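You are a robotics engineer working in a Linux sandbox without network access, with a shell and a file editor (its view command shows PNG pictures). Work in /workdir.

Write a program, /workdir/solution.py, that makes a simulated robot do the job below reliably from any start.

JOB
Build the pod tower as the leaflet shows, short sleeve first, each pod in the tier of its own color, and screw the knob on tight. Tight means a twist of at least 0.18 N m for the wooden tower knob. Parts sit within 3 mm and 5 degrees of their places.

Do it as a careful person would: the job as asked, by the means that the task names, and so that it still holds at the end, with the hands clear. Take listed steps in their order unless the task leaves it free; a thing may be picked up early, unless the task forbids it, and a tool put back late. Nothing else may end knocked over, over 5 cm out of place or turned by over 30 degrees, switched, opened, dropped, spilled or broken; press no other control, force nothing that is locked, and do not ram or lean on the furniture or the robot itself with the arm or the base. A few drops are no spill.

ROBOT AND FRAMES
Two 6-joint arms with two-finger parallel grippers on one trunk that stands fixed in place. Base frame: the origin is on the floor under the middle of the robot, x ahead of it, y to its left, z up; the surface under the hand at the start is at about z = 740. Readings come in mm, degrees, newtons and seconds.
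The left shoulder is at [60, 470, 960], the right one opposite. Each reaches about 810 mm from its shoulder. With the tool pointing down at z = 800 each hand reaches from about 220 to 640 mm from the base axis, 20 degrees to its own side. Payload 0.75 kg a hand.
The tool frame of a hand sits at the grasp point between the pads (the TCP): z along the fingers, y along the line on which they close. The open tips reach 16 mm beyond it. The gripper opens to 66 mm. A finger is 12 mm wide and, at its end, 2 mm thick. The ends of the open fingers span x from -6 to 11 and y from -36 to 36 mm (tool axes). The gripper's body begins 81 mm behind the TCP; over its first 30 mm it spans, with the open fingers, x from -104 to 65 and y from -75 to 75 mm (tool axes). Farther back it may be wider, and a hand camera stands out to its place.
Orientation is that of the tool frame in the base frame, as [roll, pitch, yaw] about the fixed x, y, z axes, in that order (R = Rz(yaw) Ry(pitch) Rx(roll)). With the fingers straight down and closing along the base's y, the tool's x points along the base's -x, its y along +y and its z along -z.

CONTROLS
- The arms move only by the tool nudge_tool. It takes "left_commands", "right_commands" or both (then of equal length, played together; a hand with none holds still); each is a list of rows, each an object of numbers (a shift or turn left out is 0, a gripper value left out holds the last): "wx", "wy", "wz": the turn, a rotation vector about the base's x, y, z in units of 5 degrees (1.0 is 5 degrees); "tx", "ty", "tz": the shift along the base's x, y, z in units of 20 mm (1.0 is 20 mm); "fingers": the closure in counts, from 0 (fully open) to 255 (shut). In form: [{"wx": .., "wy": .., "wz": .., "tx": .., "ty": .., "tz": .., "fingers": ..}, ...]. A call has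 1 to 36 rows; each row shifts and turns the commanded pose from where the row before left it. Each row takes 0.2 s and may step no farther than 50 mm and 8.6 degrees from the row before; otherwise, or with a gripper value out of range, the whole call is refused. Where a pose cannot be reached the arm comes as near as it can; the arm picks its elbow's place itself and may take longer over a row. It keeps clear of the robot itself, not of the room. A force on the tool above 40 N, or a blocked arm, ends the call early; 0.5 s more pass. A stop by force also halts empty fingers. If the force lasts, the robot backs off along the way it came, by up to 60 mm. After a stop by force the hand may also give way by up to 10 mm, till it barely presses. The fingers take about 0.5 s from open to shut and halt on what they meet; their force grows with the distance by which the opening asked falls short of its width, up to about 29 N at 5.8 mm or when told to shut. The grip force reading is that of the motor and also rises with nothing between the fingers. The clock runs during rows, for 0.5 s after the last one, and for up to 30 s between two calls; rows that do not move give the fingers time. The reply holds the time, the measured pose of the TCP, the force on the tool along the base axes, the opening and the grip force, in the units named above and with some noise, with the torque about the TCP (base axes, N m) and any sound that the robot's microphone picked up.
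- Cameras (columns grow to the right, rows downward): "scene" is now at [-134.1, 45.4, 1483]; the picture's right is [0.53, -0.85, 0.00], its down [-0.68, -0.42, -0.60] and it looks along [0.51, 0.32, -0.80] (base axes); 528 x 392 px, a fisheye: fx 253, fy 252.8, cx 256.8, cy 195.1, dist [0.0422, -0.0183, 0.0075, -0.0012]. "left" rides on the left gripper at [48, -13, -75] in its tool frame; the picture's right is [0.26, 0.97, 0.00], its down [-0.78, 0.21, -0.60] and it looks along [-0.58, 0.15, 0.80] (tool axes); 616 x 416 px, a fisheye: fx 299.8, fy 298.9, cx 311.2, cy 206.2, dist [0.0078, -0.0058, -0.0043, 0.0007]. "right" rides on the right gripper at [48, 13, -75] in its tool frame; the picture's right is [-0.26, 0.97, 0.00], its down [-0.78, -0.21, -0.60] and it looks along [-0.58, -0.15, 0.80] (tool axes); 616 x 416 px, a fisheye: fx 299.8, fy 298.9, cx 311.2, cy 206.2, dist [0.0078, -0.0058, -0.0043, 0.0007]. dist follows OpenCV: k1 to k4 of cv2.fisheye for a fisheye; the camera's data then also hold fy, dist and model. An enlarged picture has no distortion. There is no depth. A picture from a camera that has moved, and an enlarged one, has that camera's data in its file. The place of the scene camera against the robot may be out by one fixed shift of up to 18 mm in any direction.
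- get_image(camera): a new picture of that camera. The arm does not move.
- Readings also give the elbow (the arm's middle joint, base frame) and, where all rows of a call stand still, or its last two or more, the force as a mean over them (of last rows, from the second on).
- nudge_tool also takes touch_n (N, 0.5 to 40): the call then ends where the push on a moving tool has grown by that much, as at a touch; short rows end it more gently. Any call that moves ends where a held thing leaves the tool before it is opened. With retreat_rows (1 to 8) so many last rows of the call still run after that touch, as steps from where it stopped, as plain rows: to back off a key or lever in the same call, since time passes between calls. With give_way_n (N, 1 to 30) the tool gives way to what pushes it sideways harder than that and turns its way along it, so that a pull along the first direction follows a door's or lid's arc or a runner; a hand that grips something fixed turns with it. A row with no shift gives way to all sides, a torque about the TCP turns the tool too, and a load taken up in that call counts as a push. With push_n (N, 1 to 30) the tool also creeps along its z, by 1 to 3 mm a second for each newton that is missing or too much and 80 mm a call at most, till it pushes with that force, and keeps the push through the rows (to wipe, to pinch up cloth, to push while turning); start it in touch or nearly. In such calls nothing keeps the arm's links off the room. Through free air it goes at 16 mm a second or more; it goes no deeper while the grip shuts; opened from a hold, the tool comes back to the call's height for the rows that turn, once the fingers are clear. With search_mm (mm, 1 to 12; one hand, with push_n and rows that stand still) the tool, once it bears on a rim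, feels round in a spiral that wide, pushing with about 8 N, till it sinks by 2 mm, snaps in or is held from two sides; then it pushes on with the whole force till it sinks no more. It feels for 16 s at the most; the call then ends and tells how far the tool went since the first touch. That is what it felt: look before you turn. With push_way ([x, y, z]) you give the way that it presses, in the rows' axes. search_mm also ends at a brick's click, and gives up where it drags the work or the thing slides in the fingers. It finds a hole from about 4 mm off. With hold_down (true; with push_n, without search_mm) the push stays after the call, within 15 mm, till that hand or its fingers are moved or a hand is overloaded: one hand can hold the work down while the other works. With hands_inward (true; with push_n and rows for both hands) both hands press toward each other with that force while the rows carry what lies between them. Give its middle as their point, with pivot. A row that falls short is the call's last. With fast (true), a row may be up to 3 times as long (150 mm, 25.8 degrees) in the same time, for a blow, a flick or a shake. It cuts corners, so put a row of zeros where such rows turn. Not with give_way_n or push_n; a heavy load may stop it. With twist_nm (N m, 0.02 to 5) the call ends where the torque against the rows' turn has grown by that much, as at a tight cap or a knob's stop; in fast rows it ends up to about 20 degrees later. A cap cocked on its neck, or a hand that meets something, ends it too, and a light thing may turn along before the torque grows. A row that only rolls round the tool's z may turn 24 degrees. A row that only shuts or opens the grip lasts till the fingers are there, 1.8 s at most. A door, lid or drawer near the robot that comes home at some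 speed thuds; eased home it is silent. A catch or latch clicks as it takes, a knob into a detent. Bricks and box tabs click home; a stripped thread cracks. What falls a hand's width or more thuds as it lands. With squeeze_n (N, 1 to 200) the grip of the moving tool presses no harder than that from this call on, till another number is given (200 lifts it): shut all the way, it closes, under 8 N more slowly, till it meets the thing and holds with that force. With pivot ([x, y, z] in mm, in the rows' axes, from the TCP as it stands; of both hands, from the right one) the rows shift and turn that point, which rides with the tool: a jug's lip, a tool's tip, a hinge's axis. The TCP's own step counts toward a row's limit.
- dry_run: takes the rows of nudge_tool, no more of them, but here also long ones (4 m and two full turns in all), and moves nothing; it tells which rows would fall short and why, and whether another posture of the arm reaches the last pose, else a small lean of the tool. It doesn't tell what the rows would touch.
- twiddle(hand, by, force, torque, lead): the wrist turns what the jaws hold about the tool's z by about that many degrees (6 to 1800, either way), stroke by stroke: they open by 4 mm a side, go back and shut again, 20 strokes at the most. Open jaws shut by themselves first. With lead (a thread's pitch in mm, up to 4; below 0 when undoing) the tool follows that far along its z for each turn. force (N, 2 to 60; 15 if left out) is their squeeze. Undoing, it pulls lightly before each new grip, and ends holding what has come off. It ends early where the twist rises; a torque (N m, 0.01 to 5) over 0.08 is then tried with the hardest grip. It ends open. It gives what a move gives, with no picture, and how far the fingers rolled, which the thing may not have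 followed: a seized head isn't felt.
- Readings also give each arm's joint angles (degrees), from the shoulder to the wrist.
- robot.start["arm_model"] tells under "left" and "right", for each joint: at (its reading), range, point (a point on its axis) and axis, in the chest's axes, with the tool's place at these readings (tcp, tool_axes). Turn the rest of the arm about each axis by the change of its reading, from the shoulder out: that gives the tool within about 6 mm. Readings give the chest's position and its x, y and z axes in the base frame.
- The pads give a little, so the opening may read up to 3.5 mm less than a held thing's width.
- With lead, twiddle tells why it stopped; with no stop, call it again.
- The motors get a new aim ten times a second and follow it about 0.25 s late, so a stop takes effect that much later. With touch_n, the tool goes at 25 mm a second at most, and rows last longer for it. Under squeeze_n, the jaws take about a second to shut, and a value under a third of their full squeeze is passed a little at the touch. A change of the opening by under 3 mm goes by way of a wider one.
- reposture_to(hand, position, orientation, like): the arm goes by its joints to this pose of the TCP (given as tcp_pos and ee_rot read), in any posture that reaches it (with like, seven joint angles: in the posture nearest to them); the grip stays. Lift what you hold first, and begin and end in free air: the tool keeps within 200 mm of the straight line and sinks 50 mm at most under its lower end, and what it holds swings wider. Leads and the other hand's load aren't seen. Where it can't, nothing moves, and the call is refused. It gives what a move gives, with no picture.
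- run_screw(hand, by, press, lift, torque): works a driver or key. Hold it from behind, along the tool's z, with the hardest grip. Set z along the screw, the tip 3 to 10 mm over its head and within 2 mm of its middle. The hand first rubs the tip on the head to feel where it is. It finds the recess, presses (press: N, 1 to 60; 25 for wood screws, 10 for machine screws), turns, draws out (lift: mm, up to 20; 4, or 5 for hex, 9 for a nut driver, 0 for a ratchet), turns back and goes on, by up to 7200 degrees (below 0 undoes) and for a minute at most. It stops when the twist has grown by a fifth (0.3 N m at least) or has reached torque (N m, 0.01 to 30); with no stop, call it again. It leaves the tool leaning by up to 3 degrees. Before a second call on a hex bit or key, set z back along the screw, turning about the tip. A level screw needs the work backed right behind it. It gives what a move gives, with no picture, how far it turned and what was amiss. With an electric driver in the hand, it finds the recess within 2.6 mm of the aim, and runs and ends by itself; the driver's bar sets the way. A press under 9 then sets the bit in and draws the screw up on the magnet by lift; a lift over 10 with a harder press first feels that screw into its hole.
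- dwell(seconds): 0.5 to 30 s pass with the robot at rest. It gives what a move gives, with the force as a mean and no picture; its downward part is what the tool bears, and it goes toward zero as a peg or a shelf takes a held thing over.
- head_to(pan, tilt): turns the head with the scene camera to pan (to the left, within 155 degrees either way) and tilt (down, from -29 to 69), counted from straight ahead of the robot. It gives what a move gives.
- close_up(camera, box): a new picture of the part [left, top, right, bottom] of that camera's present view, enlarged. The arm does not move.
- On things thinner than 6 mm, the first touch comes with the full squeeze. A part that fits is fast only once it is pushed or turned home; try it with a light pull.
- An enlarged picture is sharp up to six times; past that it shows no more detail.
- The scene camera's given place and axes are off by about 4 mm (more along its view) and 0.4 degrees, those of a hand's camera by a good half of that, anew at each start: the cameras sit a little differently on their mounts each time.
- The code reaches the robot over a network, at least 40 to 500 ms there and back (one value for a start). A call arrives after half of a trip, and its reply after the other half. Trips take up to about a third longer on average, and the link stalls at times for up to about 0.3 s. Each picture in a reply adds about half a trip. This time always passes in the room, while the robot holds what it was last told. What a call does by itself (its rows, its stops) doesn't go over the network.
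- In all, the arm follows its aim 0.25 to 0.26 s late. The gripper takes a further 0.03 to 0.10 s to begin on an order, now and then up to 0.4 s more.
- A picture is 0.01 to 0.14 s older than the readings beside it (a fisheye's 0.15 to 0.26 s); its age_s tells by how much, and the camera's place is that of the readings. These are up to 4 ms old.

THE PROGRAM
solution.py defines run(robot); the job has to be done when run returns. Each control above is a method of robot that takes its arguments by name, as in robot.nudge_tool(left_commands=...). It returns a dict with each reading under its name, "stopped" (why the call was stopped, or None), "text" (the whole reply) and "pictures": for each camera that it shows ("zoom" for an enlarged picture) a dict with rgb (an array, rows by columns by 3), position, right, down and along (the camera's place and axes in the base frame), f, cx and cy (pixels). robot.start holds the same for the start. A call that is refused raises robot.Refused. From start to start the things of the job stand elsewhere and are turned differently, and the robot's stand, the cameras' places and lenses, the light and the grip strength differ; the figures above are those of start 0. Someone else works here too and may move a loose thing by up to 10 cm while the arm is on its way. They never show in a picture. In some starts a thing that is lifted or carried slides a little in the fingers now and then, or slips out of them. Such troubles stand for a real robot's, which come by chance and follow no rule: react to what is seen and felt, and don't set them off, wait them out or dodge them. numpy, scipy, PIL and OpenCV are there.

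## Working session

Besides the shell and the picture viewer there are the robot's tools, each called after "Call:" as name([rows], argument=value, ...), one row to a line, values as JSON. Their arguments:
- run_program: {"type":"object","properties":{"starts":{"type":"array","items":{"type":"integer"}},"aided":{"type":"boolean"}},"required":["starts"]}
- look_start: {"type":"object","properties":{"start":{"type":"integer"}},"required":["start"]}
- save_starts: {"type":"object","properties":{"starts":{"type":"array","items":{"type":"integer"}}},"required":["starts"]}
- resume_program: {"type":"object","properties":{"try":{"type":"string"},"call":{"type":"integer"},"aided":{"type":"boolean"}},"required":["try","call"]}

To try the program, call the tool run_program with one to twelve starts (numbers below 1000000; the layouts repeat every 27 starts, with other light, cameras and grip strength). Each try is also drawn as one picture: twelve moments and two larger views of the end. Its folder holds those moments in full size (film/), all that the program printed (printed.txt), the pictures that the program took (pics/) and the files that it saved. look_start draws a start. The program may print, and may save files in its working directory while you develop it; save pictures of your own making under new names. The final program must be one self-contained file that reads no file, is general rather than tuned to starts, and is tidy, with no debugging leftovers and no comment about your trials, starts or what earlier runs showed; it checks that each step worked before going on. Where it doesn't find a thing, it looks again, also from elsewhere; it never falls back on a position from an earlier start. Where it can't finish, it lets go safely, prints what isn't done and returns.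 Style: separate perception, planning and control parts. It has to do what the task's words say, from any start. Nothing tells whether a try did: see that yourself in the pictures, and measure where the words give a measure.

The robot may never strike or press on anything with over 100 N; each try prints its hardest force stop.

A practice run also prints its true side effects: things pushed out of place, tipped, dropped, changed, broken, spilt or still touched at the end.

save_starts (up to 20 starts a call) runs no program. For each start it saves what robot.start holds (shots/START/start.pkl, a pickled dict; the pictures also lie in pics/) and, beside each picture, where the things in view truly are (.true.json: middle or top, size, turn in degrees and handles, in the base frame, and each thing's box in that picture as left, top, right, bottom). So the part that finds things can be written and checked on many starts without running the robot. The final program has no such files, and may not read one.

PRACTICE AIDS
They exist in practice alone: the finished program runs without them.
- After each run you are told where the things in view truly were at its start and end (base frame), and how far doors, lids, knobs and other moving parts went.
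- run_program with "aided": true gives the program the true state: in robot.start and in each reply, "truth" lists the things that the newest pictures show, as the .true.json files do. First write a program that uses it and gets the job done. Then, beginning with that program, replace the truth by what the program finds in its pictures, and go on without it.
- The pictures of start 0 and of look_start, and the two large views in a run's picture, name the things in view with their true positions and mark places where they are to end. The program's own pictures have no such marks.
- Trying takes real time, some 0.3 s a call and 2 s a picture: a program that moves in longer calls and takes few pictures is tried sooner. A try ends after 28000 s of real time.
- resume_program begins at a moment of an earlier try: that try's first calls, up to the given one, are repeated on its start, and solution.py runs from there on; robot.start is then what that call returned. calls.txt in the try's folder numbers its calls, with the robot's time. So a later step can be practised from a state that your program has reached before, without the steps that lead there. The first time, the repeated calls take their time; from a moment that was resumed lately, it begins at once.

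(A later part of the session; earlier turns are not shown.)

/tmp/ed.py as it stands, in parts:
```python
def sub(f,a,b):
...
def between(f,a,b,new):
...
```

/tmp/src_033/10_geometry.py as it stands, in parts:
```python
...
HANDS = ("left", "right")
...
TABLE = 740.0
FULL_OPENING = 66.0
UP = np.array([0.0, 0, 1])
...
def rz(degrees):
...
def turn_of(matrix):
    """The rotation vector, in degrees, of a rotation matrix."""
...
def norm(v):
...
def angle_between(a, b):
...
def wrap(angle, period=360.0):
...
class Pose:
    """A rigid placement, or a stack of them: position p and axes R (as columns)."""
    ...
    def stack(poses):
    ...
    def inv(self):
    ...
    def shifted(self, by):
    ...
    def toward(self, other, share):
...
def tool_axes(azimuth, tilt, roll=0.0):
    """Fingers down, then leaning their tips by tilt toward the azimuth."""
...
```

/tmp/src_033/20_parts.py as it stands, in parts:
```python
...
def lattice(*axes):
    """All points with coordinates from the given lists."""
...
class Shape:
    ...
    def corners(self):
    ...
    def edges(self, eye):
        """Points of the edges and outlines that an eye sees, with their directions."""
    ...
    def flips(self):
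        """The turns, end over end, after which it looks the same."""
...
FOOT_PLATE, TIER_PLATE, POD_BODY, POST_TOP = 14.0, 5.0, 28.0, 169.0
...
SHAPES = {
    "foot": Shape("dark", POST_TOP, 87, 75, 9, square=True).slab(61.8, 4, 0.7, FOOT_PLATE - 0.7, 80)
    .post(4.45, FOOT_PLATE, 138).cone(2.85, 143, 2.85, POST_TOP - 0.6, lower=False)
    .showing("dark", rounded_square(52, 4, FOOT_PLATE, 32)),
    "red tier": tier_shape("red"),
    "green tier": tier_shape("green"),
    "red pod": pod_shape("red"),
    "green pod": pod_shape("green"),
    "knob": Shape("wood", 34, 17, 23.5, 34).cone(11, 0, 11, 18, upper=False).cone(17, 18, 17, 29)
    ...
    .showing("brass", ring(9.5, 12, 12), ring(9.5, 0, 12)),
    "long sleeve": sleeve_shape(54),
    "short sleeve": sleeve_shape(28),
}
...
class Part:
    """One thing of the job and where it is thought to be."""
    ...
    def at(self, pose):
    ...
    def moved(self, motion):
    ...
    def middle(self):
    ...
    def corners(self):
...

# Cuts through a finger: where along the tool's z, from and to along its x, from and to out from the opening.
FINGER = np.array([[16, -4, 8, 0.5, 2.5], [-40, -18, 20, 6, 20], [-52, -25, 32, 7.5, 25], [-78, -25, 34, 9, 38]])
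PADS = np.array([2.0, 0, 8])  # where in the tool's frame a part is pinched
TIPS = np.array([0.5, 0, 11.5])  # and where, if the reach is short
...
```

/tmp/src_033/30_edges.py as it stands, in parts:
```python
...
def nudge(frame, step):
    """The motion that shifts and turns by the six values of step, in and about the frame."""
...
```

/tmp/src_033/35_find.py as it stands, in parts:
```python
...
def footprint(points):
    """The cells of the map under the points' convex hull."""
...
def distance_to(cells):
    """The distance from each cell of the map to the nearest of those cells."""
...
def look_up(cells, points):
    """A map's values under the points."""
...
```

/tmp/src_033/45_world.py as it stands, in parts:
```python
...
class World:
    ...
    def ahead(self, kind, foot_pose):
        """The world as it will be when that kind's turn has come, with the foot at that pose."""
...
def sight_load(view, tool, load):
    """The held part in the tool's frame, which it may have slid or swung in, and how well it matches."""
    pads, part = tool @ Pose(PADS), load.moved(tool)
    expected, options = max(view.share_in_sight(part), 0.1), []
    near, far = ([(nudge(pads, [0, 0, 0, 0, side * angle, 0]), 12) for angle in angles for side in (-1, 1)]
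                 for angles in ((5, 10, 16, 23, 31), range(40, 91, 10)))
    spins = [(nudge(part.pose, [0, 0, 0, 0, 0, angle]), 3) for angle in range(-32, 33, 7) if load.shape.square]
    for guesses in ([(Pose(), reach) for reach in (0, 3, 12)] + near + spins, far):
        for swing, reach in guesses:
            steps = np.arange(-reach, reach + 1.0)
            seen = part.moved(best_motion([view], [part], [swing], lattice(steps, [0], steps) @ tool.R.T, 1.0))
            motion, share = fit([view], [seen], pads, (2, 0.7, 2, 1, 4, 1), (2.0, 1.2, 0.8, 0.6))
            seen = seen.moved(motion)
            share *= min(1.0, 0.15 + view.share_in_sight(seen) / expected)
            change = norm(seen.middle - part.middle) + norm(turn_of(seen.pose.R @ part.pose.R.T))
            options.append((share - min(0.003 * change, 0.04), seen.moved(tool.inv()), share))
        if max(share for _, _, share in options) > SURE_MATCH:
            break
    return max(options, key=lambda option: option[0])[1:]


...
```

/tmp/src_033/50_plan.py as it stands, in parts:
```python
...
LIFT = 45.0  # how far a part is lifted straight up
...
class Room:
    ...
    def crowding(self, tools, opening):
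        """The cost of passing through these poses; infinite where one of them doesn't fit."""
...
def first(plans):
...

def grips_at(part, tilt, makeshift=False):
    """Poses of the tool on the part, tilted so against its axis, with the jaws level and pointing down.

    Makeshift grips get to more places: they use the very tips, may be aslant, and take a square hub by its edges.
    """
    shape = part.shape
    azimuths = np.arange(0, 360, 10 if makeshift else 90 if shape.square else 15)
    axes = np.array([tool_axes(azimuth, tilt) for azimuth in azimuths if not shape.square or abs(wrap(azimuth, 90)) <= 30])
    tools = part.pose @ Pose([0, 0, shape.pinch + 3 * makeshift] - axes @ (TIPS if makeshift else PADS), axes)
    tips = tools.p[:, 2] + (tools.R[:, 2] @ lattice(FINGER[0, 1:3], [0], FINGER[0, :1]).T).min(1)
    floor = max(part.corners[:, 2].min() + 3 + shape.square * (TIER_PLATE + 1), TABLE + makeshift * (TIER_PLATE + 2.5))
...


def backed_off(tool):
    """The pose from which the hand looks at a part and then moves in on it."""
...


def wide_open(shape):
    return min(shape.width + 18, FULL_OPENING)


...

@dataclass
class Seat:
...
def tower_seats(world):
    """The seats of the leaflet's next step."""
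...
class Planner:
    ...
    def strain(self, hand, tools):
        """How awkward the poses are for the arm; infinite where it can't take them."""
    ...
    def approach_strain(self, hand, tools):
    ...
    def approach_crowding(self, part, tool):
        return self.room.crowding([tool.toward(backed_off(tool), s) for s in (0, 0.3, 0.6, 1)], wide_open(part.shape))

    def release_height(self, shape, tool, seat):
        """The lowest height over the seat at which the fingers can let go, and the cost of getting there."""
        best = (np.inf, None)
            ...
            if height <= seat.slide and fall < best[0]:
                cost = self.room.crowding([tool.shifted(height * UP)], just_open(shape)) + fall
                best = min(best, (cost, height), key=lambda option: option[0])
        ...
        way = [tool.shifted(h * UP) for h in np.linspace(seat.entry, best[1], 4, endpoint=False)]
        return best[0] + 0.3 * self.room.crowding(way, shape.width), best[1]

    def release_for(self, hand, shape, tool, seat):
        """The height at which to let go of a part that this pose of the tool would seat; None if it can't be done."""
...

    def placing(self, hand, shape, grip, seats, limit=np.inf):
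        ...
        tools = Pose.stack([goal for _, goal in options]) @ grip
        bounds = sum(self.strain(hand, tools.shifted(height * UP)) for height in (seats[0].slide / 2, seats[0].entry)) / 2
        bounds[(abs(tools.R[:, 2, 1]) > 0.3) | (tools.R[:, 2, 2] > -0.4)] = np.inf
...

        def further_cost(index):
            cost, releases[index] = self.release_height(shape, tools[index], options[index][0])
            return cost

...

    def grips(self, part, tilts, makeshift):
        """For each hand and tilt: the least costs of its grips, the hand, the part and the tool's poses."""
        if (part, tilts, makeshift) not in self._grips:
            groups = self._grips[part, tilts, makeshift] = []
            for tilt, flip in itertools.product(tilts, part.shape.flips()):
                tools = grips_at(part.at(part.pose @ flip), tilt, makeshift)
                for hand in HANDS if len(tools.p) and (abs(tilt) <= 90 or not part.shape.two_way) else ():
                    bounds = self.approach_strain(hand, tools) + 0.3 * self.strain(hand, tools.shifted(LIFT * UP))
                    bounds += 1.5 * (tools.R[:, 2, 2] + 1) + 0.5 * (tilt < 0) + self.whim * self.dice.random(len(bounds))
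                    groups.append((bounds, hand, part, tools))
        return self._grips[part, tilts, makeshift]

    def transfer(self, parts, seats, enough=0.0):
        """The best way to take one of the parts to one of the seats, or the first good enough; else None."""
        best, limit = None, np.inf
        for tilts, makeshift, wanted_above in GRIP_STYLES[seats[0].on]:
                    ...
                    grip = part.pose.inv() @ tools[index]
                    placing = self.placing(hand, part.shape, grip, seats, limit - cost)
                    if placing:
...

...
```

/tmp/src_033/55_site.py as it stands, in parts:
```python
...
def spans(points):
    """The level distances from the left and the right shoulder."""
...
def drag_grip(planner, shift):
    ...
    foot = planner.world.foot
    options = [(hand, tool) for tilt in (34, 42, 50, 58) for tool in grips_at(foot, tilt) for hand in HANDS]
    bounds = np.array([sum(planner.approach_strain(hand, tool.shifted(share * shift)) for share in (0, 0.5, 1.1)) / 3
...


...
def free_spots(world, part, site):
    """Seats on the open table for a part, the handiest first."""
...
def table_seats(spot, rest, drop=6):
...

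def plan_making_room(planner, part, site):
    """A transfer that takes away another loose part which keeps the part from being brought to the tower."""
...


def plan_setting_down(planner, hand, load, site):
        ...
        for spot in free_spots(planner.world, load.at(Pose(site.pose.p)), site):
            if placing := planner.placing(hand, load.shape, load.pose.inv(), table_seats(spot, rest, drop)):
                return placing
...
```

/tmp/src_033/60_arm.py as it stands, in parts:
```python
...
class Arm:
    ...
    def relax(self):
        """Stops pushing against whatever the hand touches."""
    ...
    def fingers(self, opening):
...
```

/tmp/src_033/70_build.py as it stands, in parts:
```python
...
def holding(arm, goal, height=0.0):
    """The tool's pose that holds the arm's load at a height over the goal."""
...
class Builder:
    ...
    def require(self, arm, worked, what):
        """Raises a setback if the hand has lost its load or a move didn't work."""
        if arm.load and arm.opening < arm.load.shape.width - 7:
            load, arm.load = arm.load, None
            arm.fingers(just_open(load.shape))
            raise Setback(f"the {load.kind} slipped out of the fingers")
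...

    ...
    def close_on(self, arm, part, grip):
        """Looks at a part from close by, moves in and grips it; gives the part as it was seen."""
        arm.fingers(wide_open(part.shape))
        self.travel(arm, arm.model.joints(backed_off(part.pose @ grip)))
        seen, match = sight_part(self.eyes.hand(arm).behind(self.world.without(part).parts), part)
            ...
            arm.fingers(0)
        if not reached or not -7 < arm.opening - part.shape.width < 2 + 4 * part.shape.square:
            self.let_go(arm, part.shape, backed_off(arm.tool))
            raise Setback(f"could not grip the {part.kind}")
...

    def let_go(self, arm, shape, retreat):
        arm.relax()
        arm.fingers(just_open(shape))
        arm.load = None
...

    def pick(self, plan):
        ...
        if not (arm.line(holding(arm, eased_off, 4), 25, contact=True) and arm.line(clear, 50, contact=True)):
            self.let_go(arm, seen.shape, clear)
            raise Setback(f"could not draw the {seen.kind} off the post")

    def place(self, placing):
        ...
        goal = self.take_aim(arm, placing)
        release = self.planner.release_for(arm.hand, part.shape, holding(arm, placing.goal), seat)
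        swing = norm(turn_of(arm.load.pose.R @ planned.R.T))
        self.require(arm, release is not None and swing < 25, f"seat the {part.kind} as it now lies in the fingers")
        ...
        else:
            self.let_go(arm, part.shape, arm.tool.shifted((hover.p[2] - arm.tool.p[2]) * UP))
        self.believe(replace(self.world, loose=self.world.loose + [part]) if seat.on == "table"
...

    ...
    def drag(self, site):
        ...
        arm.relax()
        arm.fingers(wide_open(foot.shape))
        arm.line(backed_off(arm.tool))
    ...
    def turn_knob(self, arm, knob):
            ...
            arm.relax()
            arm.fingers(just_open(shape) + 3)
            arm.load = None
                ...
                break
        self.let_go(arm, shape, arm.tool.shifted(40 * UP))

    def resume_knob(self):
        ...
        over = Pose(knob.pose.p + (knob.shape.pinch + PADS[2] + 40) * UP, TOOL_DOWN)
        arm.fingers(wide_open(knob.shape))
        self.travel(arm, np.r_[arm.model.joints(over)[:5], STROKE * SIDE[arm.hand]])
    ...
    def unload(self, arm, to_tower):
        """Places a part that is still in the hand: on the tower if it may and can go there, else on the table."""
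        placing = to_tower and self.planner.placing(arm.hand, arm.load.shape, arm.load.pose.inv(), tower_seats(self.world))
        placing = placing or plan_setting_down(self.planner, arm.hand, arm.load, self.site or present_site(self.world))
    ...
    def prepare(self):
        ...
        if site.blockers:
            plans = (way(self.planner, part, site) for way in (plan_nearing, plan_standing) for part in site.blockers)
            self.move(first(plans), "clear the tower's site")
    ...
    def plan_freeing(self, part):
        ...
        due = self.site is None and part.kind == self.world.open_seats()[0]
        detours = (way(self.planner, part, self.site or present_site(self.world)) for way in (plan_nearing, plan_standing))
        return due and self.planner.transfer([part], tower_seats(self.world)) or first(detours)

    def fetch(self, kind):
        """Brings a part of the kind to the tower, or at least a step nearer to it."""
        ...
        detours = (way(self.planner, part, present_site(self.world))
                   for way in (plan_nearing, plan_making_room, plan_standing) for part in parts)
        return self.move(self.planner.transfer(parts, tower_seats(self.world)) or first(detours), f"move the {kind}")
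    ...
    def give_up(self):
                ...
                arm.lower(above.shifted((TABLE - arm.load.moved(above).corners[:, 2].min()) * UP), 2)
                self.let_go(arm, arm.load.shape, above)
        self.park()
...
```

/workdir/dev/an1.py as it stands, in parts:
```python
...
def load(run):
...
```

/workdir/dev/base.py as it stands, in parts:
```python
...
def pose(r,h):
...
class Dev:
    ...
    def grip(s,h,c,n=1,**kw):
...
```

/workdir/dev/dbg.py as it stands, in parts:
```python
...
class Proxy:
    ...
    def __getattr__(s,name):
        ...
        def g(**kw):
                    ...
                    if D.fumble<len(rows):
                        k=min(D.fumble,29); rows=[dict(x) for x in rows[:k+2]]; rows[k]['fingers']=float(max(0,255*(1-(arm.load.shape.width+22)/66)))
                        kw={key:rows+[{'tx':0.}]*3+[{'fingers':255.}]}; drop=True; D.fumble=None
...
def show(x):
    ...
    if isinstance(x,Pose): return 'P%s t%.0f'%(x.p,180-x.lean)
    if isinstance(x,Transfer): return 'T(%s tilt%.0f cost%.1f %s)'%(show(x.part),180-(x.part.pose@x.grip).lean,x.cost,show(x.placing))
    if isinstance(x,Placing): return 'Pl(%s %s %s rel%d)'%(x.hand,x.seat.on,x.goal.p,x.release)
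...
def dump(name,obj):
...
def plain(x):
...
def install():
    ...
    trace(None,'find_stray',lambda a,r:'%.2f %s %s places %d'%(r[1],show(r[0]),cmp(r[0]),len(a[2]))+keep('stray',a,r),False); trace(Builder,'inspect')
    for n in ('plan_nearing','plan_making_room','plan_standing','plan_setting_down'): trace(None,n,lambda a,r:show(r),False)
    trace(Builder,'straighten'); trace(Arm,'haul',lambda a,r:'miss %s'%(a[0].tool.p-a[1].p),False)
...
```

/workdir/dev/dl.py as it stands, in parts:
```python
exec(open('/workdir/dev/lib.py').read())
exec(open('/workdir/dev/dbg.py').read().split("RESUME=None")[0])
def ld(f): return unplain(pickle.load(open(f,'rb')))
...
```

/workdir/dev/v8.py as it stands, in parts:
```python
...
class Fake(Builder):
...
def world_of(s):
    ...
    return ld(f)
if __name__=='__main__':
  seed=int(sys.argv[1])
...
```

```bash
cd /workdir; cat > /tmp/e.py <<'E'
exec(open('/tmp/ed.py').read())
between('50_plan.py','def grips_at(','def backed_off','''def usable(part, tools, makeshift):
    """Those poses of the tool on a part that point down with level jaws, raised clear of what the part rests on."""
    tips = tools.p[:, 2] + (tools.R[:, 2] @ lattice(FINGER[0, 1:3], [0], FINGER[0, :1]).T).min(1)
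    floor = max(part.corners[:, 2].min() + 3 + part.shape.square * (TIER_PLATE + 1),
                TABLE + makeshift * (TIER_PLATE + 2.5))
    tools = tools.shifted(np.maximum(floor - tips, 0)[:, None] * UP)
    return tools[(abs(tools.R[:, 2, 1]) < (0.4 if makeshift else 0.13)) & (tools.R[:, 2, 2] < -0.45)]


def side_grips(part, tilt, makeshift=False):
    """Poses of the tool that take the part by its sides, tilted so against its axis.

    Makeshift grips get to more places: they use the very tips, may be aslant, and take a square hub by its edges.
    """
    shape = part.shape
    azimuths = np.arange(0, 360, 10 if makeshift else 90 if shape.square else 15)
    axes = np.array([tool_axes(a, tilt) for a in azimuths if not shape.square or abs(wrap(a, 90)) <= 30])
    grips = Pose([0, 0, shape.pinch + 3 * makeshift] - axes @ (TIPS if makeshift else PADS), axes)
    return usable(part, part.pose @ grips, makeshift)


def end_grips(part):
    """Poses of the tool that take a lying part by its two ends."""
    axes = np.array([tool_axes(azimuth, 90, roll) for azimuth in range(0, 360, 6) for roll in (-90, 90)])
    return usable(part, part.pose @ Pose([0, 0, part.shape.height / 2] - axes @ PADS, axes), True)


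''')
between('50_plan.py','def wide_open','@dataclass','''def wide_open(width):
    return min(width + 18, FULL_OPENING)


def just_open(width):
    return width + 10


''')
sub('20_parts.py','''# Cuts through a finger''','''def held_endwise(load):
    """Whether a part, given in a tool's frame, has its two ends against the jaws."""
    return abs(load.pose.R[1, 2]) > 0.7


def held_width(load):
    return load.shape.height if held_endwise(load) else load.shape.width


# Cuts through a finger''')
sub('50_plan.py','''        return self.room.crowding([tool.toward(backed_off(tool), s) for s in (0, 0.3, 0.6, 1)], wide_open(part.shape))
''','''        way = [tool.toward(backed_off(tool), share) for share in (0, 0.3, 0.6, 1)]
        return self.room.crowding(way, wide_open(held_width(part.moved(tool.inv()))))
''')
sub('50_plan.py','def release_height(self, shape, tool, seat)','def release_height(self, width, tool, seat)')
sub('50_plan.py','just_open(shape)) + fall','just_open(width)) + fall')
sub('50_plan.py','self.room.crowding(way, shape.width)','self.room.crowding(way, width)')
between('50_plan.py','    def release_for','        bounds = sum(self.strain(hand, tools.shifted(height','''    def release_for(self, hand, load, placing):
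        """The height at which to let go of the load as it now lies in the fingers; None if that can't be done."""
        tool = placing.goal @ load.pose.inv()
        height = self.release_height(held_width(load), tool, placing.seat)[1]
        if height is None or any(np.isinf(self.strain(hand, tool.shifted(h * UP))) for h in (height, placing.seat.entry)):
            return None
        return height

    def placing(self, hand, load, seats, limit=np.inf):
        """The best way to seat a held part, or None."""
        options = [(seat, seat.pose @ Pose(R=rz(spin)) @ flip) for seat in seats for flip in load.shape.flips()
                   for spin in range(0, 360, 90 if load.shape.square else 15)]
        tools = Pose.stack([goal for _, goal in options]) @ load.pose.inv()
''')
sub('50_plan.py','self.release_height(shape, tools[index]','self.release_height(held_width(load), tools[index]')
between('50_plan.py','    def grips(self','    def transfer(self','''    def grips(self, part, tilts, makeshift):
        """For each hand and way of gripping: the least costs of its grips, the hand, the part and the tool's poses."""
        if (part, tilts, makeshift) not in self._grips:
            ways = [(0.5 * (tilt < 0), side_grips(part.at(part.pose @ flip), tilt, makeshift))
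                    for tilt in tilts for flip in part.shape.flips() if abs(tilt) <= 90 or not part.shape.two_way]
            if makeshift and not part.shape.square:
                ways.append((0.5, end_grips(part)))
            groups = self._grips[part, tilts, makeshift] = []
            for (cost, tools), hand in itertools.product((way for way in ways if len(way[1].p)), HANDS):
                bounds = self.approach_strain(hand, tools) + 0.3 * self.strain(hand, tools.shifted(LIFT * UP))
                bounds += cost + 1.5 * (tools.R[:, 2, 2] + 1) + self.whim * self.dice.random(len(bounds))
                groups.append((bounds, hand, part, tools))
        return self._grips[part, tilts, makeshift]

''')
sub('50_plan.py','self.placing(hand, part.shape, grip, seats, limit - cost)','self.placing(hand, part.at(grip.inv()), seats, limit - cost)')
sub('55_site.py','grips_at(foot, tilt)','side_grips(foot, tilt)')
sub('55_site.py','planner.placing(hand, load.shape, load.pose.inv(), table_seats','planner.placing(hand, load, table_seats')
sub('55_site.py','def plan_making_room(','''def plan_moving_out(planner, part, site):
    """A transfer that takes a hemmed-in part into the open: upright, upside down, or else lying."""
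    rests = sorted(part.shape.rests(), key=lambda rest: abs(wrap(rest.lean, 180)))
    spots = list(itertools.islice(free_spots(planner.world, part, site), 12))
    return first(planner.transfer([part], table_seats(spot, rest, 14), 1.0) for rest in rests for spot in spots)


def plan_making_room(''')
f='70_build.py'
sub(f,'arm.opening < arm.load.shape.width - 7','arm.opening < held_width(arm.load) - 7')
sub(f,'arm.fingers(just_open(load.shape))','arm.fingers(just_open(held_width(load)))')
sub(f,'        arm.fingers(wide_open(part.shape))\n','        width = held_width(part.at(grip.inv()))\n        arm.fingers(wide_open(width))\n')
sub(f,'arm.opening - part.shape.width <','arm.opening - width <')
sub(f,'self.let_go(arm, part.shape, backed_off(arm.tool))','self.let_go(arm, backed_off(arm.tool), width)')
sub(f,'''    def let_go(self, arm, shape, retreat):
        arm.relax()
        arm.fingers(just_open(shape))''','''    def let_go(self, arm, retreat, width=None):
        """Opens the fingers a little wider than the load, or than the given width, and withdraws."""
        arm.relax()
        arm.fingers(just_open(width or held_width(arm.load)))''')
sub(f,'self.let_go(arm, seen.shape, clear)','self.let_go(arm, clear)')
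sub(f,'self.planner.release_for(arm.hand, part.shape, holding(arm, placing.goal), seat)','self.planner.release_for(arm.hand, arm.load, placing)')
sub(f,'swing = norm(turn_of(arm.load.pose.R @ planned.R.T))','swing = angle_between(arm.load.pose.R[:, 2], planned.R[:, 2])')
sub(f,'self.let_go(arm, part.shape, arm.tool.shifted((hover.p[2] - arm.tool.p[2]) * UP))','self.let_go(arm, arm.tool.shifted((hover.p[2] - arm.tool.p[2]) * UP))')
sub(f,'wide_open(foot.shape)','wide_open(foot.shape.width)')
sub(f,'just_open(shape) + 3','just_open(shape.width) + 3')
sub(f,'self.let_go(arm, shape, arm.tool.shifted(40 * UP))','self.let_go(arm, arm.tool.shifted(40 * UP), shape.width)')
sub(f,'wide_open(knob.shape)','wide_open(knob.shape.width)')
sub(f,'self.planner.placing(arm.hand, arm.load.shape, arm.load.pose.inv(), tower_seats(self.world))','self.planner.placing(arm.hand, arm.load, tower_seats(self.world))')
sub(f,'self.let_go(arm, arm.load.shape, above)','self.let_go(arm, above)')
sub(f,'for way in (plan_nearing, plan_making_room, plan_standing) for part in parts','for way in (plan_nearing, plan_making_room, plan_moving_out) for part in parts')
sub(f,'for way in (plan_nearing, plan_standing))\n        return due','for way in (plan_nearing, plan_moving_out))\n        return due')
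sub(f,'for way in (plan_nearing, plan_standing) for part in site.blockers','for way in (plan_nearing, plan_moving_out) for part in site.blockers')
sub('45_world.py','''    near, far = ([(nudge(pads, [0, 0, 0, 0, side * angle, 0]), 12) for angle in angles for side in (-1, 1)]
''','''    sides = () if held_endwise(load) else (-1, 1)
    near, far = ([(nudge(pads, [0, 0, 0, 0, side * angle, 0]), 12) for angle in angles for side in sides]
''')
sub('/workdir/dev/dbg.py',"'plan_standing','plan_setting_down'","'plan_standing','plan_moving_out','plan_setting_down'")
sub('/workdir/dev/dbg.py',"rows[k]['fingers']=float(max(0,255*(1-(arm.load.shape.width+22)/66)))","rows[k]['fingers']=float(max(0,255*(1-(held_width(arm.load)+22)/66)))")
sub('/workdir/dev/dbg.py',"return 'T(%s tilt%.0f cost%.1f %s)'%(show(x.part),","return 'T(%s tilt%.0f cost%.1f %s)'%(show(x.part)+' ENDWISE'*bool(held_endwise(x.part.at(x.grip.inv()))),")
E
python /tmp/e.py; grep -n "grips_at" dev/*.py dev/src/*.py | head; cat > /tmp/t12.py <<'E'
# coverage: one fallen part somewhere round a tower at the stage when it is due
exec(open('/workdir/dev/v8.py').read().split("if __name__")[0])
seed=int(sys.argv[1]); rng=np.random.default_rng(seed); base=world_of(0); END=len(sys.argv)<4
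if not END: end_grips=lambda part:Pose(np.zeros((0,3)),np.zeros((0,3,3)))
for trial in range(int(sys.argv[2])):
    kind=rng.choice(['short sleeve','red pod','long sleeve','green pod','green pod','ferrule','knob'])
    foot=Pose([rng.uniform(350,420),rng.choice([-1,1])*rng.uniform(60,110),TABLE],rz(rng.uniform(0,90)))
    w=replace(base,loose=[]).ahead(kind,foot)
    rests=SHAPES[kind].rests()[1:]; rests=[r for r in rests if r.lean<170]; rest=rests[rng.integers(len(rests))]; mode=rng.choice(['wall','wall','open'])
    taken=np.any([~w.table,w.clutter>0,*(footprint(x.corners) for x in w.parts)],axis=0); dist=distance_to(taken)
    while True:
        if mode=='wall':
            side=foot@Pose(R=rz(90*rng.integers(4))); q=Part(kind,side@Pose([rng.uniform(70,95),rng.uniform(-50,50),0],rz(90+180*rng.integers(2)+rng.normal(0,15)))@rest)
            if 0<look_up(dist,q.corners).min()<3: break
        else:
            q=Part(kind,Pose([rng.uniform(250,700),rng.uniform(-500,500),TABLE],rz(rng.uniform(0,360)))@rest)
            if look_up(dist,q.corners).min()>3: break
    b=Fake(replace(w,loose=[q]),None); n=len(w.tower); t0=time.time(); res='ok'
    try:
        for i in range(6):
            if len(b.world.tower)>n: break
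            b.fetch(kind)
        else: res='LOOP'
    except Stuck as e: res='STUCK'
    if res!='ok': pickle.dump(plain(b.world),open('/tmp/cov_%d_%d.pkl'%(seed,trial),'wb'))
    print(trial,res,mode,kind,q.middle.round(),'span %.0f lean %.0f'%(spans(q.middle).min(),q.pose.lean),'%.0fs'%(time.time()-t0),' '.join(b.txt),flush=True)
E
export OMP_NUM_THREADS=1 OPENBLAS_NUM_THREADS=1; (timeout 540 python /tmp/t12.py 1 45 > /tmp/r1.txt 2>&1 &); timeout 540 python /tmp/t12.py 1 45 noend > /tmp/r2.txt 2>&1; sleep 20; grep -v " ok " /tmp/r1.txt | cut -c1-150; wc -l /tmp/r[12].txt; grep -vc " ok " /tmp/r2.txt
```

```text
0 STUCK wall green pod [506.  51. 761.] span 612 lean 75 25s 
3 STUCK wall ferrule [461. -90. 754.] span 552 lean 90 23s 
5 STUCK wall long sleeve [402.   3. 750.] span 579 lean 90 22s 
7 STUCK wall knob [495. -26. 757.] span 621 lean 90 28s 
11 STUCK wall red pod [370. 174. 761.] span 428 lean 75 39s 
14 STUCK wall ferrule [423.  49. 754.] span 556 lean 90 25s 
15 STUCK wall knob [354. -13. 761.] span 543 lean 135 31s 
16 STUCK wall red pod [315.  22. 761.] span 515 lean 75 41s 
18 STUCK wall ferrule [451. -60. 754.] span 567 lean 90 23s 
19 STUCK wall ferrule [ 461. -138.  754.] span 520 lean 90 18s 
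21 STUCK wall green pod [ 473. -140.  761.] span 529 lean 75 19s 
24 STUCK wall red pod [513.  83. 761.] span 596 lean 75 24s 
27 STUCK wall knob [287.  65. 761.] span 465 lean 135 27s 
  33 /tmp/r1.txt
  32 /tmp/r2.txt
  65 total
21
```

```bash
cd /workdir && cat mk.sh && ls dev dev/src && wc -l dev/src/* && ./mk.sh final && python -c "import ast;ast.parse(open('solution.py').read())" && wc -l solution.py && ls
```

```text
#!/bin/bash
# mk.sh [extra python line]  -> development solution ; mk.sh final -> plain
cd /workdir
if [ "$1" = final ]; then cat dev/src/*.py > solution.py; else cat dev/src/*.py dev/dbg.py > solution.py; echo "$1" >> solution.py; fi
python -c "import ast;ast.parse(open('solution.py').read())" && wc -l solution.py
dev:
an1.py
an2.py
an3.py
an4.py
base.py
cal22.py
dbg.py
dl.py
drops.py
e1.py
e2.py
e3.py
e4.py
lib.py
src
v1.py
v10.py
v2.py
v3.py
v4.py
v5.py
v6.py
v7.py
v8.py
v9.py
x1.py
x2.py
x3.py
x4.py
x5.py

dev/src:
00_head.py
10_geometry.py
20_parts.py
30_edges.py
35_find.py
40_calib.py
45_world.py
50_plan.py
55_site.py
60_arm.py
70_build.py
    17 dev/src/00_head.py
   235 dev/src/10_geometry.py
   255 dev/src/20_parts.py
   203 dev/src/30_edges.py
   180 dev/src/35_find.py
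    63 dev/src/40_calib.py
   280 dev/src/45_world.py
   380 dev/src/50_plan.py
   173 dev/src/55_site.py
   162 dev/src/60_arm.py
   487 dev/src/70_build.py
  2435 total
2435 solution.py
2435 solution.py
dev
lst.py
m1.png
m2.png
m3.png
mk.sh
mont.py
pics
runs
shots
solution.py
start0
tile.py
```

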